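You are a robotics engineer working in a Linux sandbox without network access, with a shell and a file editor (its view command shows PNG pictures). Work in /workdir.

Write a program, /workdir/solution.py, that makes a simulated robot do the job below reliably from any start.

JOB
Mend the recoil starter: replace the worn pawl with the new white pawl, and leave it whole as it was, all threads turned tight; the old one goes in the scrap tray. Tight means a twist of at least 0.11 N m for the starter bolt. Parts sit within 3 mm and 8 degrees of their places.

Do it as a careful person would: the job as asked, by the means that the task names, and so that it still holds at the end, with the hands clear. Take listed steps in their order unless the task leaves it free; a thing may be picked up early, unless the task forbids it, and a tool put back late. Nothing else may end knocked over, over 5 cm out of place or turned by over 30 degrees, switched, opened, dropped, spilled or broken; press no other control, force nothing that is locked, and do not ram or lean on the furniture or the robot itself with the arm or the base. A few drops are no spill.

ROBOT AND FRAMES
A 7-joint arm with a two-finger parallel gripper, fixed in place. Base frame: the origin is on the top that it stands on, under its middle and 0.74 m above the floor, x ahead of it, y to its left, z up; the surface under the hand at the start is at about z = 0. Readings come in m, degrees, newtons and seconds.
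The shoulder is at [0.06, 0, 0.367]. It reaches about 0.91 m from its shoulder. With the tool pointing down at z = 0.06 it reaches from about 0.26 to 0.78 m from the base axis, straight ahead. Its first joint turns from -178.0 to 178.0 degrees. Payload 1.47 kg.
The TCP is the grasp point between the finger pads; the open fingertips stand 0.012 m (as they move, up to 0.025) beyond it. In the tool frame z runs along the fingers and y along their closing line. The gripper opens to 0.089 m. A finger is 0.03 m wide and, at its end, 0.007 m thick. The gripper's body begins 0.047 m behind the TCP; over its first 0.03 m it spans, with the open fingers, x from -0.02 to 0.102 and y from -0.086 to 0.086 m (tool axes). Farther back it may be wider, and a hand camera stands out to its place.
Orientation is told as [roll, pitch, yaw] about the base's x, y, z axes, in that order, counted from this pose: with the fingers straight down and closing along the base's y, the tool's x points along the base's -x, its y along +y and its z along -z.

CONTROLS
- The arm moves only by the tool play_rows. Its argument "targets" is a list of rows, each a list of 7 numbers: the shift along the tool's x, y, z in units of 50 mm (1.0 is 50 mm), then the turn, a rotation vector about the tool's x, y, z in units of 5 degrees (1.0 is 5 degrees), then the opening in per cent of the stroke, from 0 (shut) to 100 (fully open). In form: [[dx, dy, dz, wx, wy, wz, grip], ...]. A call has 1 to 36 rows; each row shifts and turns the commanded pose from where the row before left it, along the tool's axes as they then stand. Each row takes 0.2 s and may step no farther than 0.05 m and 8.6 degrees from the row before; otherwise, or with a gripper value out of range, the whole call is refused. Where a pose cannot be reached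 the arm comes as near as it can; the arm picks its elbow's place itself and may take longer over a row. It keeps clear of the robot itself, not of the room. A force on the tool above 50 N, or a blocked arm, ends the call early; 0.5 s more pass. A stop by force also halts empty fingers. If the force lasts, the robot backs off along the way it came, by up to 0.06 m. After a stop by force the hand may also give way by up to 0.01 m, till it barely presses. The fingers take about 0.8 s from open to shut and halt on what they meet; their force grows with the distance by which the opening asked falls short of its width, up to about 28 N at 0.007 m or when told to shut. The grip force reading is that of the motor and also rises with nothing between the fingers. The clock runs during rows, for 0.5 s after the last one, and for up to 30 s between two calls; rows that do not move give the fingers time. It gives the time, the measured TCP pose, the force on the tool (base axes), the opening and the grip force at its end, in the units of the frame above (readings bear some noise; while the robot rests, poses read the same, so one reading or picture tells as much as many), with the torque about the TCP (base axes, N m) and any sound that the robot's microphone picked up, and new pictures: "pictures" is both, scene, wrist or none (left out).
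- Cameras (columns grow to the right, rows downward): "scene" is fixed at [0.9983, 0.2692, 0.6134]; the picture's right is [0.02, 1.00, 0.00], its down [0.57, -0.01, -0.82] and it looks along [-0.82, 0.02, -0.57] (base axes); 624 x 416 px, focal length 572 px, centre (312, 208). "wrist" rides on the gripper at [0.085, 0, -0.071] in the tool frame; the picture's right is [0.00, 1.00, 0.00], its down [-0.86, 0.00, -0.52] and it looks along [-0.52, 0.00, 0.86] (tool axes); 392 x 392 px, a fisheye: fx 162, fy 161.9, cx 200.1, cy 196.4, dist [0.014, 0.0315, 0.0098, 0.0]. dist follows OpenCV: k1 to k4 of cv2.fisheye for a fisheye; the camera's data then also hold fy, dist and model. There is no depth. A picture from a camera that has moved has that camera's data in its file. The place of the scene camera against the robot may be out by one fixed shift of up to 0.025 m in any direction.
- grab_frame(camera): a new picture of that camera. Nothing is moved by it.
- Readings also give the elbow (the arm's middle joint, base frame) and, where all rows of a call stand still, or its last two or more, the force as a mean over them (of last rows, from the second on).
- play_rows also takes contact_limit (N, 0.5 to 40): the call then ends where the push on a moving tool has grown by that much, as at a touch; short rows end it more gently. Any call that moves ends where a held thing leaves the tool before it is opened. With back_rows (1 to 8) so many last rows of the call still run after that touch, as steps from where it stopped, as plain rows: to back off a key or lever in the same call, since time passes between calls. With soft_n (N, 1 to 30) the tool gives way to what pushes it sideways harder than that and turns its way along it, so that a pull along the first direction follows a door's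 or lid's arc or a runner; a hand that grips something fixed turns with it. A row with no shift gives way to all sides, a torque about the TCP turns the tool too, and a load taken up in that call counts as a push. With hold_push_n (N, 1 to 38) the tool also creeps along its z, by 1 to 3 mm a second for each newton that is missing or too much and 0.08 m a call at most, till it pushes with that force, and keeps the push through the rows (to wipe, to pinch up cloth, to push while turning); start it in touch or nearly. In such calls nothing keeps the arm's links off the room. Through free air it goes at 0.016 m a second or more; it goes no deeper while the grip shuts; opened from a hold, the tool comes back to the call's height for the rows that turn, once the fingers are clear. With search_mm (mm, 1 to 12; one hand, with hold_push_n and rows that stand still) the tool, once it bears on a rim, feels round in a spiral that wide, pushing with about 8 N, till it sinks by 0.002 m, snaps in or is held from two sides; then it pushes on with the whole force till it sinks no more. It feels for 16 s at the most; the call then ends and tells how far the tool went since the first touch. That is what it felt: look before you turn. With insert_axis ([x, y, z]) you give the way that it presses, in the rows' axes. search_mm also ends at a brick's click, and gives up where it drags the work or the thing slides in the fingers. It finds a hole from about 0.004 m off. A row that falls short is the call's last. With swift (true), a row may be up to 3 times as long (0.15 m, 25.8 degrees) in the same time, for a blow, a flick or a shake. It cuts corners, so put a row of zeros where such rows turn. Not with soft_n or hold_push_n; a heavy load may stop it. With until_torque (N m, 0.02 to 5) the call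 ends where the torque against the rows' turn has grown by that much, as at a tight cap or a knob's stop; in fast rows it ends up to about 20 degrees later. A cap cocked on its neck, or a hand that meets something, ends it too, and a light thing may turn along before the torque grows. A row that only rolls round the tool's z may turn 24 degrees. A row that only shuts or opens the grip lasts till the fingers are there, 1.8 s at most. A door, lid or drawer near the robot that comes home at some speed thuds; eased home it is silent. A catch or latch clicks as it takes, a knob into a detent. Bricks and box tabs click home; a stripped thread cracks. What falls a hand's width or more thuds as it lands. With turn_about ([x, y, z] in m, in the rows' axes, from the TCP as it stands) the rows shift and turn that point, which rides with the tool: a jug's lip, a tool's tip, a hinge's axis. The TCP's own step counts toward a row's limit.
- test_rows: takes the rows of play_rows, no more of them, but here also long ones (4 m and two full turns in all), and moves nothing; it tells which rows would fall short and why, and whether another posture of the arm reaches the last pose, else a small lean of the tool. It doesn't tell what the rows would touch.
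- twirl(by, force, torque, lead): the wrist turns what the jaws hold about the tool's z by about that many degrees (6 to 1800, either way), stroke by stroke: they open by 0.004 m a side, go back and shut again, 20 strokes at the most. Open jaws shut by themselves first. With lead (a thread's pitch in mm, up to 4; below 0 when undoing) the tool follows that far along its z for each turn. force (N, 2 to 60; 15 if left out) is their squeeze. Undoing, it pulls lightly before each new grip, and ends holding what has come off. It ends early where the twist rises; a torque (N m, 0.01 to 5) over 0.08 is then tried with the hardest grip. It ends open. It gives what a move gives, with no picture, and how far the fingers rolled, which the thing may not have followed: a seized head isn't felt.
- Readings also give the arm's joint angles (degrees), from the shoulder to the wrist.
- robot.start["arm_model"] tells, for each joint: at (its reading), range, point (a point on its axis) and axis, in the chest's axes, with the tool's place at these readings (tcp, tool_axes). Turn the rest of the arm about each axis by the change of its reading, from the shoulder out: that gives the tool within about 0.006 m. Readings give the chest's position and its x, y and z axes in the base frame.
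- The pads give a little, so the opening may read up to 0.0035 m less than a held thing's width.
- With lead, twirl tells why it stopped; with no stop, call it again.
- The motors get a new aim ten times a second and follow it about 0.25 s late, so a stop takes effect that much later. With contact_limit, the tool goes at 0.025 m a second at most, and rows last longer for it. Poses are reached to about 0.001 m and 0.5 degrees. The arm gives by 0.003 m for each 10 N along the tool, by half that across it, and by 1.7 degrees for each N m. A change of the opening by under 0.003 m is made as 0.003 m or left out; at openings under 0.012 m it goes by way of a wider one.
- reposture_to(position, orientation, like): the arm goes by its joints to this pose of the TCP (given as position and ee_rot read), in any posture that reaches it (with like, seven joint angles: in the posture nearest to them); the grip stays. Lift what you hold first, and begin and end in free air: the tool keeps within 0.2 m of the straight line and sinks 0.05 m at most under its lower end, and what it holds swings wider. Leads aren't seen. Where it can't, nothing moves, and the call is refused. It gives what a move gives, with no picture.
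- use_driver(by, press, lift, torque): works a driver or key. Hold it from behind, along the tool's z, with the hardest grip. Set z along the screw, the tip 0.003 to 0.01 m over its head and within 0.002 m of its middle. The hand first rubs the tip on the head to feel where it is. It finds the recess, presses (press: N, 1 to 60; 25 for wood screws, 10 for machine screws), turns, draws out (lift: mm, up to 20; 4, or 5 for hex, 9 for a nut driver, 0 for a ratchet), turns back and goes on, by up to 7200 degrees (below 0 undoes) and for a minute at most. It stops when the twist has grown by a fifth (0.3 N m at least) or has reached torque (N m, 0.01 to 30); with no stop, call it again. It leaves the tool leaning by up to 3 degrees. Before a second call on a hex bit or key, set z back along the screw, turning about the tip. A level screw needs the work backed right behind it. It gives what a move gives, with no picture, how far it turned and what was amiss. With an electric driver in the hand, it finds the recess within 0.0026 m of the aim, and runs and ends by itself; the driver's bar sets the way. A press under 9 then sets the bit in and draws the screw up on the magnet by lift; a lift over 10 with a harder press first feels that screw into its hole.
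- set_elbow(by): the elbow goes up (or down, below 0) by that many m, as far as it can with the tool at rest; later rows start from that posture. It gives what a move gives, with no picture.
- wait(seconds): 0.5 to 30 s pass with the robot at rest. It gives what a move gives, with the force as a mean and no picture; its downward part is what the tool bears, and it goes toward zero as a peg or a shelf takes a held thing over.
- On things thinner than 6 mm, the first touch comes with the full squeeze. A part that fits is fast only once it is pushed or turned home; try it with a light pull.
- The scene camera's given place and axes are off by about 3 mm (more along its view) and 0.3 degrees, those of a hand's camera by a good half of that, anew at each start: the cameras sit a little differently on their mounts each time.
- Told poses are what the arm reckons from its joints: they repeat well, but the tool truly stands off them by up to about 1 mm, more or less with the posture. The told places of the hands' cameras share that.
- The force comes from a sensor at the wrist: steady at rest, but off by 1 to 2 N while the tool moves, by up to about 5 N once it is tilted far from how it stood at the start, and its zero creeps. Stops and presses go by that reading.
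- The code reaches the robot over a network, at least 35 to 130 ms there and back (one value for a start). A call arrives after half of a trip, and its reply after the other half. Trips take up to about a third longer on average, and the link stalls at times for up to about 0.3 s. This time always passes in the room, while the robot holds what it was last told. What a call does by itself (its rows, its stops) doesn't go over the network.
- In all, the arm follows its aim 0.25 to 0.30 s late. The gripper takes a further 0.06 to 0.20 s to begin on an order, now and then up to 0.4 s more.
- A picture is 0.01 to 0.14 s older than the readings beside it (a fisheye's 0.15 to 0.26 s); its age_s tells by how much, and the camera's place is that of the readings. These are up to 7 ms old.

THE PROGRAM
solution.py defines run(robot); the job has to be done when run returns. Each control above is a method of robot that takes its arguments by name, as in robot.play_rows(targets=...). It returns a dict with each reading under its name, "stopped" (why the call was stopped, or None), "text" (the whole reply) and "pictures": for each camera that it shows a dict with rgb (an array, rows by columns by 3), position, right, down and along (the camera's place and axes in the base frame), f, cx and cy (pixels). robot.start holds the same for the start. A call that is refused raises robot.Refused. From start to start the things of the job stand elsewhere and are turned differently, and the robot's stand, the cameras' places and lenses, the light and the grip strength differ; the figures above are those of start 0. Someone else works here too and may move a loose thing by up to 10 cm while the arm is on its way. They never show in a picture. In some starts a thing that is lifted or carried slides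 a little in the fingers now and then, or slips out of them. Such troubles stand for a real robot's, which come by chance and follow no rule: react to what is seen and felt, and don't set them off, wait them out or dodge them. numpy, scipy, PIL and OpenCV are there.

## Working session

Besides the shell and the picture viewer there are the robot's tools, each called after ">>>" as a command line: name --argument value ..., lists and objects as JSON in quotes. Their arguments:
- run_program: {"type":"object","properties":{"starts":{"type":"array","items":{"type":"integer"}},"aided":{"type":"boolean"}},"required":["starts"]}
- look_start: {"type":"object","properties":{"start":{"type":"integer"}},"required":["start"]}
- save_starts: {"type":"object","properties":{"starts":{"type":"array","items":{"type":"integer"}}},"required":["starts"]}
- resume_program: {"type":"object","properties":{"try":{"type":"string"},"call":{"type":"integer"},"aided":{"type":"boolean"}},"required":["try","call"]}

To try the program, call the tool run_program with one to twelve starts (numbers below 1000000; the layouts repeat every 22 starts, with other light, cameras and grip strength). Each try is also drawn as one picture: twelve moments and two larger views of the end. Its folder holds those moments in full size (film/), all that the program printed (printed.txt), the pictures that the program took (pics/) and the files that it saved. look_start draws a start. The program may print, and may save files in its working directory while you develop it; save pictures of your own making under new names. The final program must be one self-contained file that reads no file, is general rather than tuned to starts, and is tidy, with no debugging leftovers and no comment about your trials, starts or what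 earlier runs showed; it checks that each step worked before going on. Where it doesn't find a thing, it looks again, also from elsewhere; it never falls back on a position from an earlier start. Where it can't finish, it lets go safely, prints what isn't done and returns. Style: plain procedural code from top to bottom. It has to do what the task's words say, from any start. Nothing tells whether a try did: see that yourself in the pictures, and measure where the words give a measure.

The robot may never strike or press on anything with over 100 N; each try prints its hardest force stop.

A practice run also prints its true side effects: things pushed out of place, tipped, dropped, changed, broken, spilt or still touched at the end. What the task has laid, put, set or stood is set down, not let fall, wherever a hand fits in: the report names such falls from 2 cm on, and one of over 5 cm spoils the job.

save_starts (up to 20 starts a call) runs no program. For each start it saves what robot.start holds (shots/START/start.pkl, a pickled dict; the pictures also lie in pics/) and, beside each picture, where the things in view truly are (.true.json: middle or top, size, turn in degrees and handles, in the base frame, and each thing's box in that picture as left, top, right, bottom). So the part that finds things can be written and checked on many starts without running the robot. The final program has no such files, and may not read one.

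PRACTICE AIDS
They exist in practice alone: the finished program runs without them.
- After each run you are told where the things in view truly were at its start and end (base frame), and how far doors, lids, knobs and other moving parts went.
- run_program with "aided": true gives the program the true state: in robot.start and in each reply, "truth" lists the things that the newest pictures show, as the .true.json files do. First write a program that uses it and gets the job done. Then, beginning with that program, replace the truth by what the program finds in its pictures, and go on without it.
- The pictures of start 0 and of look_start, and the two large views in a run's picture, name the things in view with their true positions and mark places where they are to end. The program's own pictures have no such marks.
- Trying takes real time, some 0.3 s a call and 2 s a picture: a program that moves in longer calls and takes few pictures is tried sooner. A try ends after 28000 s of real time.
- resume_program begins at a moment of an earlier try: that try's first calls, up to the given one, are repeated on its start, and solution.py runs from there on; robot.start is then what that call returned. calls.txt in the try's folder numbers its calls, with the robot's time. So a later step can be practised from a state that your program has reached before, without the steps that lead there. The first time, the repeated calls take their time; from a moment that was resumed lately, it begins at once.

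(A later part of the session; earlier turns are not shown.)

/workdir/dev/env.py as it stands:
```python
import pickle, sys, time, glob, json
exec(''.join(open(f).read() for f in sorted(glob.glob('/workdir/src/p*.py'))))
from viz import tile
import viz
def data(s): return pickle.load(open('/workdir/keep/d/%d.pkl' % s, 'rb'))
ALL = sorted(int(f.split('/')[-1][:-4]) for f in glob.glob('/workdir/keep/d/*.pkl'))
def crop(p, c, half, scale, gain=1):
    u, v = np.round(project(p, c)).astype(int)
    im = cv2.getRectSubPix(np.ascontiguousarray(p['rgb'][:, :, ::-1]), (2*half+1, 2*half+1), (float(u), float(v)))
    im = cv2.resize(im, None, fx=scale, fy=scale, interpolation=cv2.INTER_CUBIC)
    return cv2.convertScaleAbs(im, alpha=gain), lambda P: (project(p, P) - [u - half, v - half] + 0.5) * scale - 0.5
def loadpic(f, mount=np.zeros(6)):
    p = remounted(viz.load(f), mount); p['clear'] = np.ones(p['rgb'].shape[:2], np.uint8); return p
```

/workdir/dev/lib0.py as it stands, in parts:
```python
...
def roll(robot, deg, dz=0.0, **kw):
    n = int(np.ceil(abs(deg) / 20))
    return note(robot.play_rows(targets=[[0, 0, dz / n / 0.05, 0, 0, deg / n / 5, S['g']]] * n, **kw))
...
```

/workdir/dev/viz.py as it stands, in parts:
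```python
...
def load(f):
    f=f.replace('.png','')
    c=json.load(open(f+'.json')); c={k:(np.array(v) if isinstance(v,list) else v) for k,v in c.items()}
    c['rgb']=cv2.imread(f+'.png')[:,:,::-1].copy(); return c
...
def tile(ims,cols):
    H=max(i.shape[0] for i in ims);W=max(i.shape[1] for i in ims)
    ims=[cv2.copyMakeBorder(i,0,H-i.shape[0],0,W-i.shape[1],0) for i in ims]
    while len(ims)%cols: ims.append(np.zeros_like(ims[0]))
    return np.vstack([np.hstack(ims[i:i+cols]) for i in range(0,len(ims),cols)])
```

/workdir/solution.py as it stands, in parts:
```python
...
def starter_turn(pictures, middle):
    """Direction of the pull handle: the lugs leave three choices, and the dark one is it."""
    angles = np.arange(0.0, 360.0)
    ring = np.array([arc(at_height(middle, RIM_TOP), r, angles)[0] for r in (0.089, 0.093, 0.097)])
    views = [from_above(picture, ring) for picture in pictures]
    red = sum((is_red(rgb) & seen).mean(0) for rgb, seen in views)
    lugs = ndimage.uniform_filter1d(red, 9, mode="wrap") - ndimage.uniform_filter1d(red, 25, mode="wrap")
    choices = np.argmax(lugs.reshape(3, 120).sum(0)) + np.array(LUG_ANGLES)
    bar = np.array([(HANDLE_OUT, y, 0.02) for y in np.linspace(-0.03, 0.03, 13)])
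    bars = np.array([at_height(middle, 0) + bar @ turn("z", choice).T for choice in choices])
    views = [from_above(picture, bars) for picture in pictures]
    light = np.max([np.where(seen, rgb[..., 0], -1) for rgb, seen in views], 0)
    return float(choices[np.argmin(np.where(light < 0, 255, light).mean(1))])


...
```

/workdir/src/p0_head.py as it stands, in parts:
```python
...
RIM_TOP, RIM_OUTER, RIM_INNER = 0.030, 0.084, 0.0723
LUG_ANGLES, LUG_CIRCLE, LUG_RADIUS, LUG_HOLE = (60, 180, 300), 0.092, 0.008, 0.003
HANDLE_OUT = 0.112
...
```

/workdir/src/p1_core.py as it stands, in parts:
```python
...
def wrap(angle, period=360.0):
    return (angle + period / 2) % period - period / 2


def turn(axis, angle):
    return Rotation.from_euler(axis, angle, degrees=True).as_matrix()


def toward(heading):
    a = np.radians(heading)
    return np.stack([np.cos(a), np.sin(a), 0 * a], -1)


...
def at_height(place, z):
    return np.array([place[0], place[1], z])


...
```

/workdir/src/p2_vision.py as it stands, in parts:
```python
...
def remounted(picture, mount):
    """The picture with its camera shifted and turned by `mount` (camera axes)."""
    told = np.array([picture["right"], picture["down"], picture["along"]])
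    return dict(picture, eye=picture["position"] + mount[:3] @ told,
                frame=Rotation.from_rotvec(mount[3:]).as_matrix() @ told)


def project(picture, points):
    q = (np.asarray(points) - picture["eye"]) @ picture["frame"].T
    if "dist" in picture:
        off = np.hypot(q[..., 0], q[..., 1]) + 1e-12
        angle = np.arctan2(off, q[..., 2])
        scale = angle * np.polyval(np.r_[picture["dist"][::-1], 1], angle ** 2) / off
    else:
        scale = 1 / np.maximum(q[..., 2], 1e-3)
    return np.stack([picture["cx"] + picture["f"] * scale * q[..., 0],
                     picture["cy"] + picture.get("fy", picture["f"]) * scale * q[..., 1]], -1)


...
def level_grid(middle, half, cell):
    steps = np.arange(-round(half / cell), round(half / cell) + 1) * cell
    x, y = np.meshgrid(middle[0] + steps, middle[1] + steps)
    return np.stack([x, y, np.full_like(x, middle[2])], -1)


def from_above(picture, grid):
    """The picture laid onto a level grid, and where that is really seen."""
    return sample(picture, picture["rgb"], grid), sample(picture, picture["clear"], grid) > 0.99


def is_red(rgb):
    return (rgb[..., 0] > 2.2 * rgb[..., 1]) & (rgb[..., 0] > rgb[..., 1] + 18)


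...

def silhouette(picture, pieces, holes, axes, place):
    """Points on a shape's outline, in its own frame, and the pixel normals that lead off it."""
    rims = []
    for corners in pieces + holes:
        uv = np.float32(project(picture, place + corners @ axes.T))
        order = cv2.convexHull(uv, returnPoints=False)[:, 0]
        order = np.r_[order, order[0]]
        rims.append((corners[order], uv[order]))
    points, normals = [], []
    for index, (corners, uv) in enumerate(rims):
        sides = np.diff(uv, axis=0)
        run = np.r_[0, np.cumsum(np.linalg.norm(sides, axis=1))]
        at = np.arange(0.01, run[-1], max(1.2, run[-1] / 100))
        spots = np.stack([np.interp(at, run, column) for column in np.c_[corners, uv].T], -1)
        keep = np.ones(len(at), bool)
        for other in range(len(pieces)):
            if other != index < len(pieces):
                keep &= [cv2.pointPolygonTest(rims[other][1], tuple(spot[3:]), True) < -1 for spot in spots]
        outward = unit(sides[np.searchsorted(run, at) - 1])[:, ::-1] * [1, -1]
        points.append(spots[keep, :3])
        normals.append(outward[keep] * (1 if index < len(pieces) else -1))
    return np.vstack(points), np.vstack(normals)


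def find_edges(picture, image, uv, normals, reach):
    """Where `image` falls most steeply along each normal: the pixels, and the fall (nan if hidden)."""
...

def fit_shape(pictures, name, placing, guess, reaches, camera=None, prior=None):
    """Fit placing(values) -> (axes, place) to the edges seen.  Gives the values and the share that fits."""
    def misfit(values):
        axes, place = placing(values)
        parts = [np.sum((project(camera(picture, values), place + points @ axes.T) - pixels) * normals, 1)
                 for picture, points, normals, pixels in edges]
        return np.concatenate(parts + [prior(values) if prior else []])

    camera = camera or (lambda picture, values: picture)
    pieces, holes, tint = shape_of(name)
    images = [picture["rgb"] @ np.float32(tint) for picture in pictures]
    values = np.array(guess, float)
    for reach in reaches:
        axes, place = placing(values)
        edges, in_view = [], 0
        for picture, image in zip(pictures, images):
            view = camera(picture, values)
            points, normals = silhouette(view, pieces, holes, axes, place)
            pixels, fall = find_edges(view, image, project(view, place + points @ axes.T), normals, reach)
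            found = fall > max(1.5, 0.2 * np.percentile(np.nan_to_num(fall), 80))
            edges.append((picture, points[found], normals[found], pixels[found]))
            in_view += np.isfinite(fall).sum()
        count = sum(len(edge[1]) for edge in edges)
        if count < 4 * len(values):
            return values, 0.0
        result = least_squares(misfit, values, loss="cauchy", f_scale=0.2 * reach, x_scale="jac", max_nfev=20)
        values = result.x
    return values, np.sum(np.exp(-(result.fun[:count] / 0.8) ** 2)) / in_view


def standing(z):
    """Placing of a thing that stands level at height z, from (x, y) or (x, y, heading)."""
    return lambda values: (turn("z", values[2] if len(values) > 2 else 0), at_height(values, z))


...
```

View /tmp/a.png

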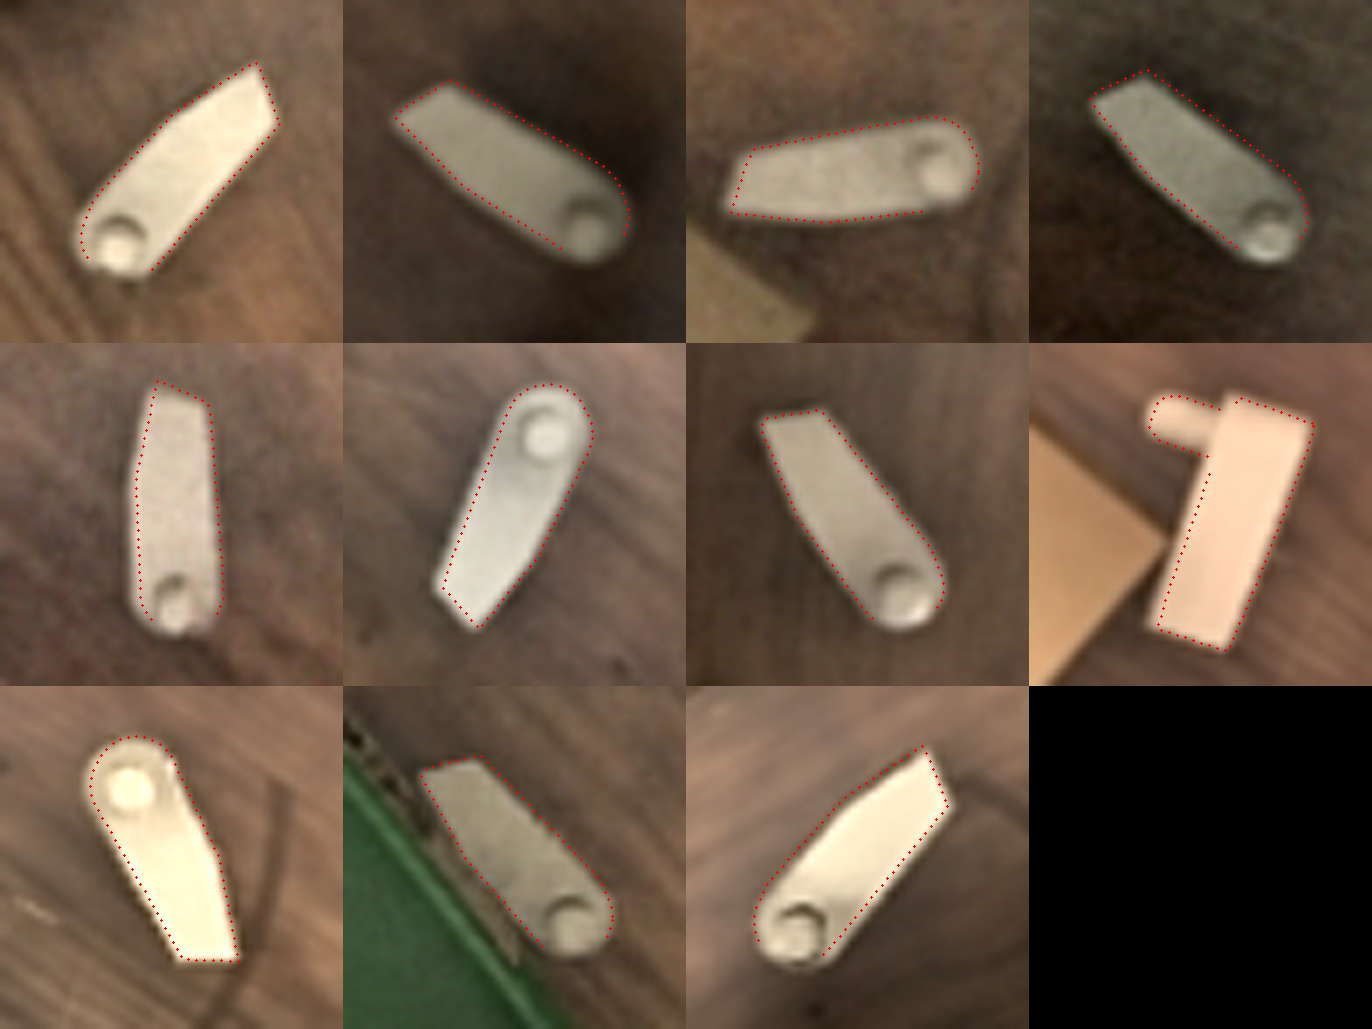

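```bash
cd /workdir && python3 -c "
import numpy as np; print(np.load('keep/cal0.npy')[3:9]*1000)"; cat >> src/p2_vision.py <<'E'
def starter_turn(pictures, middle):
    """Direction of the pull handle: the lugs leave three choices, and the dark, colourless one is it."""
    ring = at_height(middle, RIM_TOP) + np.multiply.outer([0.089, 0.093, 0.097], toward(np.arange(0.0, 360.0)))
    red = sum((is_red(rgb) & seen).mean(0) for rgb, seen in (from_above(picture, ring) for picture in pictures))
    lugs = ndimage.uniform_filter1d(red, 9, mode="wrap") - ndimage.uniform_filter1d(red, 25, mode="wrap")
    choices = np.argmax(lugs.reshape(3, 120).sum(0)) + np.array(LUG_ANGLES)
    bar = np.array([(HANDLE_OUT, y, 0.02) for y in np.linspace(-0.03, 0.03, 13)])
    bars = np.array([at_height(middle, 0) + bar @ turn("z", choice).T for choice in choices])
    warmth = [np.where(seen, rgb @ [1.3, 0, -1], 99).mean(1) for rgb, seen in
              (from_above(picture, bars) for picture in pictures)]
    return float(choices[np.argmin(np.sort(warmth, 0)[:3].mean(0))])


def fit_mount(pictures, starter):
    """Fit the starter's pose and the hand camera's true mounting to views from several sides."""
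    spread = np.repeat([0.003, 0.005], 3)
    values, share = fit_shape(pictures, "starter", standing(0), np.r_[starter, np.zeros(6)], (7, 4, 2, 2),
                              camera=lambda picture, values: remounted(picture, values[3:]),
                              prior=lambda values: 0.3 * values[3:] / spread)
    return values[:3], values[3:], share
E
cat > dev/t5.py <<'E'
from env import *
np.set_printoptions(suppress=True,linewidth=200)
for s in ALL:
    D=data(s); T=D['T']['guide plate']
    cal=[remounted(dict(p,cx=p['cx']-.5,cy=p['cy']-.5),np.zeros(6)) for p in D['cal']]
    c=np.array(T['centre'][:2])+[.003,-.002]
    t=time.time(); st,m,q=fit_mount(cal,np.r_[c,starter_turn(cal,c)])
    print(s,np.round(wrap(st[2]-T['yaw']),1),(m*1000).round(1),round(q,2),round(time.time()-t,2),'age',[p['age_s'] for p in cal])
    for k in ('cal','survey','white pawl','pawl block'):
        o=[]
        for p in D[k]:
            p=remounted(dict(p,cx=p['cx']-.5,cy=p['cy']-.5),m)
            v,q=fit_shape([p],'starter',standing(0),st,(4,2,2)); o.append('%5.1f %5.1f %4.1f (%.2f)'%(*((v-st)[:2]*1000),(v-st)[2],q))
        print('    ',k[:6].ljust(6),' | '.join(o))
E
python3 dev/t5.py
```

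```text
[ 1.88552255  1.11149065  3.69871995 -0.71109214 -1.57807496  2.47227046]
0 0.5 [ 1.9  1.   3.7 -3.1  1.3  0.1] 0.93 0.11 age [0.189, 0.202, 0.215, 0.219]
     cal      0.0  -0.1 -0.1 (0.90) |  -0.0   0.0 -0.0 (0.94) |  -0.0  -0.1  0.0 (0.94) |   0.0   0.0  0.0 (0.93)
     survey   0.4   0.1 -0.1 (0.70) |   0.3   0.5 -0.0 (0.72) |   0.3   0.4 -0.1 (0.75) |  -0.4   0.2 -0.1 (0.70) |  -0.6   0.2 -0.3 (0.69) |  -0.6   0.3 -0.1 (0.75)
     white   -0.1  -0.1  0.1 (0.71) |  -0.4   0.0 -0.8 (0.73) |   0.3   0.4  0.2 (0.73)
     pawl b   0.2   0.1 -0.0 (0.70) |   0.5   0.3  0.6 (0.70) |   0.6  -0.3 -0.6 (0.59)
1 -0.0 [ 1.4  1.4  1.7 -1.9  1.   0.9] 0.84 0.11 age [0.171, 0.177, 0.183, 0.178]
     cal      0.1  -0.2 -0.1 (0.83) |  -0.0   0.1  0.0 (0.89) |   0.1  -0.0  0.0 (0.81) |  -0.1  -0.0 -0.0 (0.85)
     survey   0.6   0.2 -0.0 (0.66) |   0.7   0.1 -0.0 (0.66) |   0.6   0.3 -0.0 (0.66) |  -0.2   0.5  0.0 (0.66) |  -0.2   0.7 -0.1 (0.67) |   0.1   1.0 -0.4 (0.65)
     white   -0.2   0.3 -0.3 (0.82) |  -0.4   0.3  0.1 (0.70) |  -0.8   0.3 -0.2 (0.74)
     pawl b   0.0   0.0  0.0 (0.00) |   2.0   1.8  0.3 (0.48) |   0.0   0.0  0.0 (0.00)
2 -0.2 [ 2.1  1.8 -0.7  1.7 -0.2  0.5] 0.84 0.11 age [0.185, 0.161, 0.161, 0.171]
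     cal      0.1  -0.1 -0.1 (0.81) |  -0.0   0.1 -0.0 (0.84) |  -0.1  -0.1  0.0 (0.84) |   0.0  -0.0  0.0 (0.89)
     survey   0.4  -0.2 -0.4 (0.68) |   0.4  -0.1  0.1 (0.66) |   0.7  -0.0 -0.3 (0.68) |   0.1  -0.3  0.0 (0.69) |  -0.1  -0.1 -0.1 (0.67) |   0.3   0.3 -0.2 (0.67)
     white    1.5  -1.5  2.0 (0.68) |  -1.9  -6.2  1.2 (0.60) |   0.2  -0.6  1.0 (0.55)
     pawl b   0.0   0.0  0.0 (0.00) |  -0.3  -4.7  4.2 (0.62) |   0.1  -0.9 -1.1 (0.50)
3 -0.3 [ 0.8  1.7 -0.9  0.2 -1.   0.3] 0.93 0.1 age [0.219, 0.219, 0.242, 0.212]
     cal     -0.1  -0.1 -0.0 (0.92) |   0.1   0.0  0.0 (0.92) |   0.0  -0.1  0.0 (0.92) |   0.0   0.1 -0.0 (0.95)
     survey  -0.1   0.4 -0.0 (0.74) |   0.2  -0.0  0.0 (0.73) |   0.0   0.2 -0.0 (0.74) |   0.3   0.2  0.0 (0.73) |  -0.1   0.2 -0.0 (0.73) |   0.3   0.4  0.0 (0.72)
     white   -0.0   0.6  0.1 (0.87) |  -0.1   0.4  0.0 (0.89) |   0.1   0.5  0.1 (0.92)
     pawl b   0.0   0.0  0.0 (0.00) |   0.3   0.5 -1.2 (0.61) |   0.0   0.0  0.0 (0.00)
6 -120.0 [ 0.5  1.1 -1.8  1.4 -2.2 -1. ] 0.91 0.1 age [0.226, 0.239, 0.229, 0.252]
     cal     -0.0  -0.1 -0.1 (0.89) |   0.0   0.0  0.0 (0.93) |  -0.0   0.0  0.0 (0.90) |  -0.1  -0.0  0.0 (0.92)
     survey   0.1  -0.3 -0.0 (0.75) |   0.1   0.3 -0.3 (0.72) |   0.3   0.2 -0.0 (0.71) |   0.2   0.5 -0.1 (0.75) |   0.0   1.2 -0.0 (0.71) |  -0.2   0.3  0.1 (0.73)
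     white    0.0   0.0  0.0 (0.00) |   0.0   0.0  0.0 (0.00) |   0.8   1.4 -1.0 (0.62)
     pawl b   0.6  -0.4 -0.2 (0.76) |   0.4   1.3  2.2 (0.83) |   0.0   0.7 -0.3 (0.73)
9 0.6 [ 0.8  1.2  1.  -0.9 -4.3  1.6] 0.91 0.11 age [0.184, 0.201, 0.185, 0.2]
     cal      0.2  -0.1 -0.1 (0.91) |  -0.1   0.0  0.0 (0.94) |   0.2   0.0  0.0 (0.93) |  -0.1   0.0  0.0 (0.93)
     survey  -0.3  -0.5  0.1 (0.68) |  -0.2  -0.8 -0.1 (0.69) |   0.1  -0.3  0.1 (0.71) |   0.2  -0.5 -0.0 (0.69) |   0.5  -0.9  0.1 (0.69) |   0.4  -0.7  0.0 (0.72)
     white    1.8  -6.2  4.5 (0.50) |   0.0   0.0  0.0 (0.00) |   0.0   0.0  0.0 (0.00)
     pawl b  -0.5  -2.5 -2.9 (0.57) |   0.0   0.0  0.0 (0.00) |  -2.7  -2.9 -0.1 (0.62)
10 -0.0 [-0.2  0.1  1.5  0.9  0.5 -1.4] 0.92 0.1 age [0.212, 0.209, 0.21, 0.211]
     cal     -0.1   0.0 -0.0 (0.91) |   0.0   0.0 -0.0 (0.91) |   0.0  -0.1  0.0 (0.93) |   0.1   0.1  0.1 (0.93)
     survey   0.3   0.3 -0.1 (0.71) |   0.1   0.4  0.0 (0.70) |   0.0   0.4 -0.1 (0.72) |   0.0   0.7 -0.2 (0.68) |  -0.0   0.6 -0.2 (0.69) |   0.1   0.5  0.1 (0.72)
     white    0.0   0.0  0.0 (0.00)
     pawl b   2.3  -0.1 -2.3 (0.52) |   0.0   0.0  0.0 (0.00) |   0.0   0.0  0.0 (0.00)
15 -0.1 [ 2.6  0.7  1.1 -1.2  0.   1. ] 0.93 0.11 age [0.251, 0.237, 0.236, 0.222]
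     cal     -0.0  -0.0 -0.1 (0.91) |   0.1  -0.0  0.0 (0.94) |  -0.0  -0.0 -0.0 (0.93) |   0.0  -0.0  0.0 (0.94)
     survey   0.9  -1.7 -0.1 (0.72) |   1.1  -1.7 -0.1 (0.72) |   1.1  -1.4 -0.5 (0.72) |   0.2  -1.3 -0.3 (0.72) |   0.3  -1.7 -0.3 (0.71) |   0.3  -1.3 -0.3 (0.73)
     white    0.2  -1.9  0.5 (0.77) |  -0.5  -1.1 -0.1 (0.84) |  -0.3  -1.3  0.0 (0.80)
     pawl b   0.2  -2.6 -1.3 (0.79) |   0.8  -0.9 -0.2 (0.79) |   0.2  -1.5  0.0 (0.78)
17 0.7 [ 0.2  0.6 -1.2 -1.1 -0.5  1.1] 0.95 0.1 age [0.197, 0.187, 0.186, 0.196]
     cal     -0.1  -0.1 -0.0 (0.95) |   0.1   0.1  0.0 (0.96) |  -0.1  -0.1  0.0 (0.96) |   0.0   0.1  0.0 (0.95)
     survey   0.6  -0.9 -0.1 (0.76) |   0.8  -1.1  0.0 (0.74) |   0.7  -1.0  0.0 (0.76) |   0.6  -0.2  0.0 (0.79) |   0.8  -0.6  0.1 (0.75) |   0.7   0.1  0.2 (0.74)
     white    0.2  -0.4 -0.8 (0.81) |   1.3  -1.0 10.9 (0.82) |  -0.2  -1.1 -0.2 (0.81)
     pawl b   0.0   0.0  0.0 (0.00) |   0.0   0.0  0.0 (0.00) |   1.3  -2.1  0.3 (0.63)
18 -0.2 [ 0.9  1.7 -3.6 -0.6  0.2 -1.4] 0.95 0.1 age [0.18, 0.174, 0.169, 0.163]
     cal      0.0   0.1 -0.0 (0.94) |  -0.0  -0.1  0.0 (0.95) |   0.0   0.1  0.0 (0.96) |  -0.0  -0.1 -0.0 (0.96)
     survey   0.3   0.4  0.1 (0.74) |   0.3   0.6 -0.2 (0.72) |   0.3   0.5 -0.1 (0.76) |  -0.0   0.4 -0.1 (0.74) |   0.1   0.6 -0.2 (0.73) |   0.2   0.5  0.1 (0.72)
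     white   -0.1  -0.5  0.1 (0.82) |   0.0   0.1 -0.0 (0.87) |   1.2   0.0  0.0 (0.78)
     pawl b   0.3  -0.2 -0.3 (0.83) |   0.5   0.3 -0.2 (0.87) |   0.6  -0.2  0.2 (0.76)
19 0.1 [ 0.5  2.   4.4 -4.2  3.9  2.7] 0.95 0.11 age [0.24, 0.224, 0.221, 0.23]
     cal      0.0  -0.0 -0.1 (0.96) |   0.0   0.0 -0.0 (0.97) |  -0.0   0.0  0.0 (0.95) |  -0.0  -0.0  0.0 (0.95)
     survey   0.9  -0.3 -0.1 (0.74) |   1.3  -0.2 -0.1 (0.74) |   0.5  -0.2 -0.1 (0.74) |   0.4   1.0 -0.0 (0.76) |   0.6   1.0  0.1 (0.75) |   0.6   0.8 -0.1 (0.77)
     white   -0.4  -0.3 -0.4 (0.83) |   0.0   0.0  0.0 (0.00) |   0.0   0.0  0.0 (0.00)
     pawl b  -0.2  -0.7 -0.6 (0.80) |   0.7  -0.6 -0.1 (0.76) |   0.1  -0.3  0.2 (0.75)
```

```bash
cd /workdir && python3 - <<'E'
s=open('src/p2_vision.py').read()
s=s.replace('''picture["f"]) * scale * q[..., 1]], -1)''','''picture["f"]) * scale * q[..., 1]], -1) - 0.5''')
a=s.index('    bar = np.array([(HANDLE_OUT'); b=s.index('def fit_mount')
s=s[:a]+'''    probes = np.array([(x, y, 0.015) for x in (HANDLE_OUT, HANDLE_OUT + 0.026) for y in np.linspace(-0.03, 0.03, 13)])
    probes = np.array([at_height(middle, 0) + probes @ turn("z", choice).T for choice in choices])
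    darkness = 0
    for picture in pictures:
        rgb, seen = from_above(picture, probes)
        darkness += np.sum(np.clip(np.log((rgb[:, 13:, 0] + 5) / (rgb[:, :13, 0] + 5)), -0.5, 0.5)
                           * seen[:, 13:] * seen[:, :13], 1)
    return float(choices[np.argmax(darkness)])


'''+s[b:]
s=s.replace('the dark, colourless one','the dark one')
open('src/p2_vision.py','w').write(s)
E
cat > dev/t6.py <<'E'
from env import *
import warnings; warnings.simplefilter('ignore')
ims=[]
for s in ALL:
    D=data(s); T=D['T']['guide plate']
    c=np.array(T['centre'][:2])+[.003,-.002]
    st,m,q=fit_mount(D['cal'],np.r_[c,starter_turn(D['cal'],c)]); print(s,round(wrap(st[2]-T['yaw']),1),[round(wrap(starter_turn([p],st)-T['yaw'])) for p in D['cal']+D['survey']])
    D['mount']=m; D['starter']=st
    for k in ('cal','survey','white pawl','pawl block'): D[k]=[remounted(p,m) for p in D[k]]
    pickle.dump(D,open('/workdir/keep/d/%d.pkl'%s,'wb'))
    mid=np.mean([p['eye'] for p in D['survey']],0)
    g=level_grid(at_height(mid,0.005),0.5,0.002)
    V=[from_above(p,g) for p in D['survey']]
    M=np.nan_to_num(np.nanmedian([np.where(v[1][...,None],v[0],np.nan) for v in V],0))
    im=cv2.convertScaleAbs(M[::-1,:,::-1],alpha=1.3); cv2.putText(im,str(s),(2,14),0,.6,(0,255,255)); ims.append(im)
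cv2.imwrite('/tmp/a.png',cv2.resize(tile(ims,4),None,fx=.8,fy=.8,interpolation=cv2.INTER_AREA))
E
python3 dev/t6.py
```

```text
0 0.5 [0, 1, 0, 0, 1, 0, 1, 0, 0, 1]
1 -0.0 [0, -1, 0, 0, 0, 0, 0, 0, 0, -1]
2 -0.2 [0, 0, 0, 0, 1, 1, 0, 0, -1, -1]
3 -0.3 [0, -1, 0, -1, 0, -1, 0, 0, 0, 0]
6 -0.0 [0, 0, 0, 0, 0, 1, 1, 0, 0, 0]
9 0.6 [1, 1, 0, 0, 1, 0, 1, 0, 1, 1]
10 -0.0 [0, 0, 0, -120, 0, 0, 0, -1, 0, 0]
15 -0.1 [0, 1, 0, -1, 0, -1, 0, 0, 0, -2]
17 0.7 [1, 1, 0, 0, 1, 0, 1, 0, 1, 1]
18 -0.2 [0, 0, 0, 0, 0, 0, -1, 0, 0, 0]
19 0.1 [0, 0, 0, 0, 0, 0, 0, 0, 0, 0]
```

View /tmp/a.png

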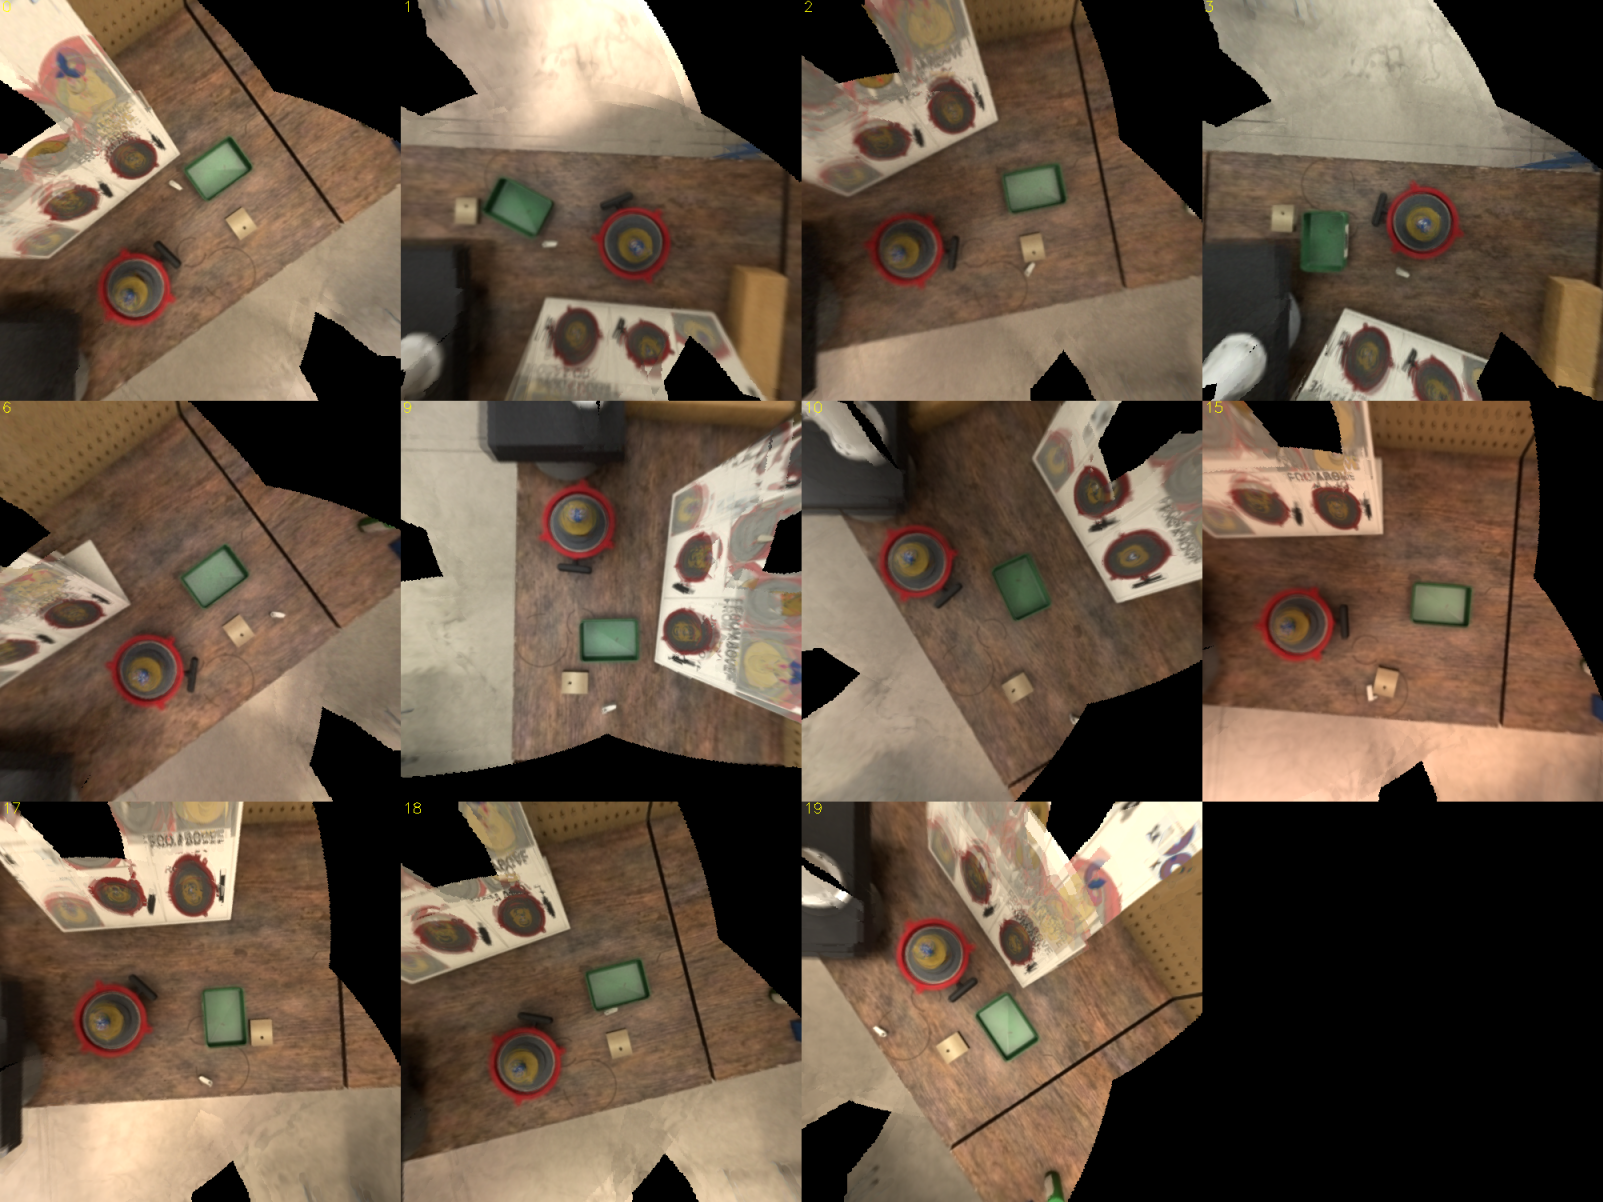

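```bash
cd /workdir && cat > src/p0_head.py <<'E'
"""Mend the recoil starter: swap its worn pawl for the new white one and close it up again.

A pose of the hand is (x, y, z, heading, lean), in metres and degrees.  The heading is the
way the hand camera sticks out; a positive lean points the fingers that way, camera up.
The closing line of the fingers is always level.  The pose of a thing is (x, y, z, heading,
roll), where only the pawl ever has a roll.  All state lives in the dict `job`.
"""
import cv2
import numpy as np
from scipy import ndimage
from scipy.optimize import least_squares
from scipy.spatial.transform import Rotation

UP = np.array([0.0, 0.0, 1.0])

# The robot.
SHOULDER = np.array([0.06, 0.0, 0.367])
UPPER_ARM, FOREARM = (0.293, 0.0525), (0.3425, 0.0775)   # length along the link, sideways offset
WRIST_BACK, WRIST_SIDE = 0.247, 0.076
STROKE = 0.089
FINGER_HALF = 0.015
GIVE = np.array([0.00015, 0.00015, 0.0003])              # m per N, tool axes
CAMERA = np.array([0.085, 0.0, -0.071])                  # the hand camera, tool frame

# The starter: origin under its post, x toward the pull handle.
RIM_TOP, RIM_OUTER, RIM_INNER = 0.030, 0.084, 0.0723
LUG_ANGLES, LUG_CIRCLE, LUG_RADIUS, LUG_HOLE = (60, 180, 300), 0.092, 0.008, 0.003
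HANDLE_OUT = 0.112
REEL_TOP, POST_TOP, PEG_OUT = 0.032, 0.061, 0.029
PLATE_SEAT, PLATE_RADIUS, HUB_WIDTH = 0.044, 0.038, 0.024
WASHER_SEAT, WASHER_WIDTH, WASHER_THICK = 0.057, 0.033, 0.005
PITCH = 0.00125

# A pawl: origin in the middle of its body, y toward the tip, x toward the bent side, the peg along -z.
PAWL_LENGTH, PAWL_WIDTH, PAWL_THICK = 0.036, 0.012, 0.011
PAWL_CORNERS = [(0.005, 0.005), (0.001, 0.018), (-0.006, 0.014)]
PEG_END, PEG_RADIUS = np.array([0.0, -0.012, -0.016]), 0.0035

BLOCK_TOP, BLOCK_HOLE = 0.016, np.array([0.0, -0.012, 0.016])

# Mixes of red, green and blue in which each thing stands out bright.
TINTS = {"starter": (1, -1, 0), "tray": (-1, 1, 0), "block": (0.2, 1, -0.4), "pawl": (-0.3, 0.3, 1),
         "washer": (-1, 0, 1), "plate": (-0.3, 1.3, -1), "worn pawl": (1, 0, -1), "hole": (0.3, 0.4, 0.3)}


E
python3 - <<'E'
s=open('/workdir/src/p2_vision.py').read()
head=s[:s.index('def is_red')]
sil=s[s.index('def silhouette'):s.index('def fit_shape')]
st=s[s.index('def starter_turn'):s.index('def fit_mount')]
st=st.replace("sum((is_red(rgb) & seen).mean(0) for rgb, seen in (from_above(picture, ring) for picture in pictures))","sum(((rgb[..., 0] > 2.2 * rgb[..., 1] + 5) & seen).mean(0)\n              for rgb, seen in (from_above(picture, ring) for picture in pictures))")
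new=head+'''def mosaic(pictures, grid):
    """Log colours on a level grid, as the median over the pictures, and where any of them sees."""
    views = [from_above(picture, grid) for picture in pictures]
    count = sum(seen.astype(int) for _, seen in views)
    ranked = np.sort([np.where(seen[..., None], rgb, 255) for rgb, seen in views], 0)
    middle = np.take_along_axis(ranked, (count // 2)[None, ..., None], 0)[0]
    return np.log(middle + 8), count > 0


# ---------------------------------------------------------------- shapes

def disc(radius, *heights, at=(0, 0)):
    rim = radius * toward(np.arange(0.0, 360.0, 5 if radius > 0.02 else 15))
    return np.vstack([rim + at_height(at, z) for z in heights])


def slab(outline, *heights):
    return np.array([(x, y, z) for x, y in outline for z in heights])


def box(half_x, half_y, *heights):
    return slab([(half_x, half_y), (-half_x, half_y), (-half_x, -half_y), (half_x, -half_y)], *heights)


def shape_of(name):
    """The convex pieces and the holes that make up what is seen of a thing."""
    if name == "starter":
        lugs = [LUG_CIRCLE * toward(angle) for angle in LUG_ANGLES]
        ears = [np.vstack([disc(LUG_RADIUS, RIM_TOP, at=k * lug) for k in (0.8, 1)]) for lug in lugs]
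        holes = [disc(RIM_INNER, RIM_TOP)] + [disc(LUG_HOLE, RIM_TOP, at=lug) for lug in lugs]
        return [disc(RIM_OUTER, RIM_TOP)] + ears, holes
    if "pawl" in name:
        faces = (-PAWL_THICK / 2, PAWL_THICK / 2)
        body = [disc(PAWL_WIDTH / 2, *faces, at=PEG_END), slab(PAWL_CORNERS, *faces)]
        peg = [disc(PEG_RADIUS, 0, PEG_END[2] + 0.002, at=PEG_END), disc(0.002, PEG_END[2], at=PEG_END)]
        return [np.vstack(body), np.vstack(peg)], []
    return {"tray": ([np.vstack([disc(0.01, 0.03, at=corner) for corner in box(0.06, 0.04, 0)])], []),
            "block": ([box(0.026, 0.032, BLOCK_TOP)], [disc(0.004, BLOCK_TOP, at=BLOCK_HOLE)]),
            "washer": ([disc(WASHER_WIDTH / 2, 0, WASHER_THICK)], []),
            "plate": ([disc(PLATE_RADIUS, 0.001, 0.003)], []),
            "hole": ([], [disc(0.004, 0)])}[name]


def thing_axes(pose):
    return turn("ZY", [pose[3], -pose[4]])


def placed(pose, points):
    return pose[:3] + np.asarray(points) @ thing_axes(pose).T


'''+sil.replace('def silhouette(picture, pieces, holes, axes, place):','def silhouette(picture, pieces, holes, pose):').replace('place + corners @ axes.T','placed(pose, corners)')+'''def fit_shape(pictures, name, pose, free=(0, 1, 3), reaches=(5, 3, 2, 2)):
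    """Fit the free parts of a thing's pose to the edges seen.  Gives the pose and the share that fits.

    Six more numbers after the pose stand for the hand camera's mounting.
    """
    def view(picture):
        return remounted(picture, pose[5:]) if len(pose) > 5 else picture

    def misfit(values):
        pose[free] = values
        parts = [np.sum((project(view(picture), placed(pose, points)) - pixels) * normals, 1)
                 for picture, points, normals, pixels in edges]
        return np.concatenate(parts + [80 * pose[5:]])

    pose, free, shape = np.array(pose, float), list(free), shape_of(name)
    images = [picture["rgb"] @ np.float32(TINTS[name]) for picture in pictures]
    for reach in reaches:
        edges, in_view = [], 0
        for picture, image in zip(map(view, pictures), images):
            points, normals = silhouette(picture, *shape, pose)
            pixels, fall = find_edges(picture, image, project(picture, placed(pose, points)), normals, reach)
            found = fall > max(1.5, 0.2 * np.percentile(np.nan_to_num(fall), 80))
            edges.append((picture, points[found], normals[found], pixels[found]))
            in_view += np.isfinite(fall).sum()
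        count = sum(len(edge[1]) for edge in edges)
        if count < 4 * len(free):
            return pose, 0.0
        result = least_squares(misfit, pose[free], loss="cauchy", f_scale=0.2 * reach, x_scale="jac", max_nfev=20)
        pose[free] = result.x
    return pose, np.sum(np.exp(-(result.fun[:count] / 0.8) ** 2)) / in_view


# ---------------------------------------------------------------- finding things

def marks(pictures, name, middle, half, z=0.0):
    """Places around `middle` where a patch of the thing's colour and size shows: (score, pose), best first."""
    pieces, holes = shape_of(name)
    size = abs(pieces[0][:, :2]).max()
    cell = 0.004 if size > 0.05 else 0.002
    grid = level_grid(at_height(middle, z + pieces[0][:, 2].max()), half + size, cell)
    colours, seen = mosaic(pictures, grid)
    image, seen = np.float32(colours @ TINTS[name] * seen), np.float32(seen)
    local = level_grid(np.zeros(3), 1.3 * size + 5 * cell, cell)
    best, best_heading = np.full(image.shape, -9.0), np.zeros(image.shape)
    for heading in range(0, 1 if name in ("starter", "washer", "plate") else 180, 15):
        body, hollow = np.zeros((2,) + local.shape[:2], np.uint8)
        for mask, parts in ((body, pieces[:1]), (hollow, holes[:1])):
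            for part in parts:
                corners = (part @ turn("z", heading).T)[:, :2] / cell + len(local) // 2
                cv2.fillConvexPoly(mask, cv2.convexHull(np.round(corners).astype(np.int32)), 1)
        inner = ndimage.binary_erosion(body > hollow)
        outer = ndimage.binary_dilation(body, iterations=4) & ~ndimage.binary_dilation(body)
        own = local @ turn("z", heading)
        quarters = [(sx * own[..., 0] >= 0) & (sy * own[..., 1] >= 0) for sx in (-1, 1) for sy in (-1, 1)]
        kernels = [np.float32(zone & quarter) for zone in (inner, outer) for quarter in quarters]
        means = np.array([cv2.filter2D(image, -1, kernel) / np.maximum(cv2.filter2D(seen, -1, kernel), 0.5)
                          for kernel in kernels])
        steps = np.sort(np.where(means[4:] * means[:4] == 0, 0, means[:4] - means[4:]), 0)
        score = steps[:2].mean(0) * (cv2.filter2D(seen, -1, np.float32(outer) / outer.sum()) > 0.7)
        best_heading[score > best] = heading
        best = np.maximum(best, score)
    peaks = np.argwhere((best == ndimage.maximum_filter(best, round(2 * size / cell))) & (best > 0.1))
    found = [(best[i, j], np.r_[grid[i, j, :2], z, best_heading[i, j], 0]) for i, j in peaks]
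    return sorted(found, key=lambda mark: -mark[0])


'''+st
open('/workdir/src/p2_vision.py','w').write(new)
E
cat > dev/t7.py <<'E'
from env import *
N={'starter':'guide plate','tray':'scrap tray','block':'pawl block','pawl':'white pawl'}
for name in N:
  for s in ALL:
    D=data(s); T=D['T'][N[name]]; c=np.array(T['centre'])
    mid=np.mean([p['eye'] for p in D['survey']],0); o=[]
    close={'starter':D['cal'],'tray':D['pawl block'],'block':D['pawl block'],'pawl':D['white pawl']}[name]
    for ps,m,h in [([D['scene1']],mid,.6),(D['survey'],mid,.6)]+[([p],c,.14) for p in close[:2]]:
        t=time.time(); M=marks(ps,name,m,h,.0055*(name=='pawl'))
        good=[(i,m[0]) for i,m in enumerate(M) if np.linalg.norm(m[1][:2]-c[:2])<(.035 if ps[0] is D['scene1'] else .012)]
        bad=[m[0] for i,m in enumerate(M) if i not in [g[0] for g in good]]
        o.append('#%2d %.2f (%.2f) %.1fs'%(*(good[0] if good else (-1,0)),bad[0] if bad else 0,time.time()-t))
    print(name,str(s).rjust(2),' | '.join(o))
E
python3 dev/t7.py
```

```text
starter  0 # 0 0.84 (0.00) 0.1s | # 0 0.71 (0.00) 0.2s | # 0 0.96 (0.00) 0.0s | # 0 0.98 (0.00) 0.0s
starter  1 # 0 0.71 (0.00) 0.1s | # 0 0.82 (0.00) 0.2s | # 0 0.89 (0.16) 0.0s | # 0 0.92 (0.12) 0.0s
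starter  2 # 0 0.82 (0.00) 0.1s | # 0 0.70 (0.00) 0.2s | # 0 0.95 (0.13) 0.0s | # 0 0.94 (0.00) 0.0s
starter  3 # 0 0.81 (0.10) 0.1s | # 0 0.83 (0.00) 0.2s | # 0 0.92 (0.15) 0.0s | # 0 0.95 (0.00) 0.0s
starter  6 # 0 0.87 (0.11) 0.1s | # 0 0.77 (0.00) 0.2s | # 0 0.90 (0.00) 0.0s | # 0 0.93 (0.00) 0.0s
starter  9 # 0 0.82 (0.11) 0.1s | # 0 0.78 (0.11) 0.2s | # 0 0.94 (0.00) 0.0s | # 0 0.93 (0.10) 0.0s
starter 10 # 0 0.81 (0.00) 0.1s | # 0 0.77 (0.00) 0.2s | # 0 0.98 (0.00) 0.0s | # 0 0.92 (0.00) 0.0s
starter 15 # 0 0.80 (0.00) 0.1s | # 0 0.70 (0.00) 0.2s | # 0 0.94 (0.00) 0.0s | # 0 1.01 (0.00) 0.0s
starter 17 # 0 0.79 (0.00) 0.1s | # 0 0.76 (0.00) 0.2s | # 0 0.97 (0.00) 0.0s | # 0 0.94 (0.00) 0.0s
starter 18 # 0 0.87 (0.00) 0.1s | # 0 0.79 (0.00) 0.2s | # 0 0.97 (0.00) 0.0s | # 0 0.93 (0.00) 0.0s
starter 19 # 0 0.19 (0.00) 0.1s | # 0 0.77 (0.18) 0.2s | # 0 0.96 (0.21) 0.0s | # 0 0.97 (0.00) 0.0s
tray  0 # 0 0.56 (0.51) 1.4s | # 1 0.37 (0.44) 1.4s | # 0 0.54 (0.00) 0.2s | #-1 0.00 (0.37) 0.2s
tray  1 # 1 0.29 (0.40) 1.3s | # 0 0.45 (0.43) 1.4s | #-1 0.00 (0.00) 0.2s | # 0 0.57 (0.00) 0.2s
tray  2 # 0 0.51 (0.44) 1.4s | # 1 0.36 (0.41) 1.4s | # 0 0.57 (0.00) 0.2s | #-1 0.00 (0.39) 0.2s
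tray  3 # 0 0.53 (0.41) 1.4s | # 0 0.48 (0.41) 1.4s | #-1 0.00 (0.11) 0.2s | #-1 0.00 (0.34) 0.2s
tray  6 # 0 0.47 (0.44) 1.4s | # 1 0.37 (0.41) 1.5s | # 0 0.54 (0.12) 0.2s | #-1 0.00 (0.39) 0.2s
tray  9 # 0 0.47 (0.45) 1.4s | # 1 0.42 (0.43) 1.5s | # 0 0.56 (0.12) 0.2s | # 0 0.58 (0.00) 0.2s
tray 10 # 0 0.53 (0.44) 1.4s | # 0 0.46 (0.44) 1.5s | #-1 0.00 (0.23) 0.2s | #-1 0.00 (0.19) 0.2s
tray 15 # 0 0.46 (0.43) 1.4s | # 1 0.36 (0.42) 1.5s | #-1 0.00 (0.32) 0.2s | #-1 0.00 (0.00) 0.2s
tray 17 # 0 0.47 (0.44) 1.4s | # 1 0.34 (0.41) 1.4s | # 0 0.53 (0.00) 0.2s | # 0 0.54 (0.00) 0.2s
tray 18 # 0 0.47 (0.41) 1.4s | # 1 0.39 (0.43) 1.4s | # 0 0.57 (0.00) 0.2s | #-1 0.00 (0.44) 0.2s
tray 19 #-1 0.00 (0.54) 1.3s | # 1 0.35 (0.41) 1.4s | # 0 0.57 (0.22) 0.2s | #-1 0.00 (0.45) 0.2s
block  0 # 0 0.42 (0.39) 3.0s | # 3 0.31 (0.42) 3.1s | # 0 0.35 (0.14) 0.3s | # 1 0.30 (0.45) 0.3s
block  1 # 2 0.40 (0.49) 2.9s | # 1 0.35 (0.41) 3.1s | # 1 0.34 (0.34) 0.3s | # 0 0.41 (0.35) 0.3s
block  2 # 4 0.42 (0.60) 3.0s | # 3 0.33 (0.43) 3.2s | # 0 0.37 (0.15) 0.3s | # 0 0.35 (0.17) 0.3s
block  3 # 2 0.47 (0.58) 3.0s | # 3 0.35 (0.52) 3.2s | # 0 0.35 (0.27) 0.3s | # 0 0.42 (0.29) 0.3s
block  6 # 0 0.38 (0.37) 3.1s | # 1 0.33 (0.34) 3.4s | # 0 0.35 (0.18) 0.3s | # 1 0.33 (0.35) 0.3s
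block  9 # 2 0.40 (0.43) 3.1s | # 2 0.35 (0.41) 3.2s | # 0 0.38 (0.31) 0.3s | # 0 0.37 (0.23) 0.3s
block 10 # 3 0.44 (0.59) 3.0s | # 2 0.36 (0.52) 3.3s | # 0 0.40 (0.00) 0.3s | # 0 0.39 (0.16) 0.3s
block 15 # 3 0.35 (0.54) 3.0s | # 4 0.30 (0.44) 3.4s | # 1 0.38 (0.39) 0.3s | # 0 0.34 (0.00) 0.3s
block 17 # 2 0.43 (0.48) 3.1s | # 5 0.35 (0.47) 3.3s | # 0 0.42 (0.29) 0.3s | # 0 0.39 (0.30) 0.3s
block 18 # 0 0.38 (0.33) 3.2s | # 3 0.34 (0.46) 3.4s | # 0 0.36 (0.18) 0.3s | # 0 0.34 (0.19) 0.3s
block 19 # 1 0.43 (0.62) 3.1s | # 2 0.33 (0.38) 3.3s | # 0 0.32 (0.15) 0.3s | # 1 0.27 (0.47) 0.3s
pawl  0 # 2 0.88 (1.07) 2.5s | # 0 0.86 (0.70) 2.8s | # 1 0.86 (1.04) 0.3s | # 2 0.85 (0.90) 0.3s
pawl  1 #-1 0.00 (0.79) 2.5s | # 0 0.77 (0.38) 2.8s | # 0 0.99 (0.52) 0.3s | # 0 0.84 (0.55) 0.3s
pawl  2 # 4 0.81 (0.90) 2.7s | # 0 0.68 (0.64) 3.0s | # 0 0.80 (0.57) 0.3s | # 1 0.72 (0.73) 0.3s
pawl  3 # 5 0.69 (1.07) 2.6s | # 0 0.74 (0.54) 2.9s | # 0 0.89 (0.59) 0.3s | # 1 0.87 (0.89) 0.3s
pawl  6 # 2 0.75 (0.87) 2.6s | # 1 0.72 (0.77) 2.8s | # 0 0.76 (0.61) 0.3s | # 0 0.87 (0.48) 0.3s
pawl  9 # 0 0.81 (0.75) 2.6s | # 4 0.60 (0.65) 2.8s | # 0 0.71 (0.54) 0.3s | # 0 0.71 (0.46) 0.3s
pawl 10 # 0 0.86 (0.78) 2.6s | #-1 0.00 (0.68) 2.8s | # 0 0.78 (0.29) 0.3s
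pawl 15 # 1 0.73 (0.86) 2.6s | # 2 0.67 (0.77) 2.8s | # 0 0.85 (0.38) 0.3s | # 0 0.72 (0.25) 0.2s
pawl 17 # 0 0.87 (0.80) 2.6s | # 0 0.72 (0.71) 2.9s | # 0 0.86 (0.31) 0.3s | # 0 0.77 (0.30) 0.3s
pawl 18 # 0 0.72 (0.72) 2.5s | # 2 0.57 (0.83) 2.9s | # 1 0.60 (0.61) 0.3s | # 0 0.68 (0.56) 0.3s
pawl 19 # 7 0.64 (1.01) 2.6s | # 0 0.76 (0.64) 2.9s | # 1 0.67 (0.82) 0.3s | # 0 0.82 (0.75) 0.3s
```

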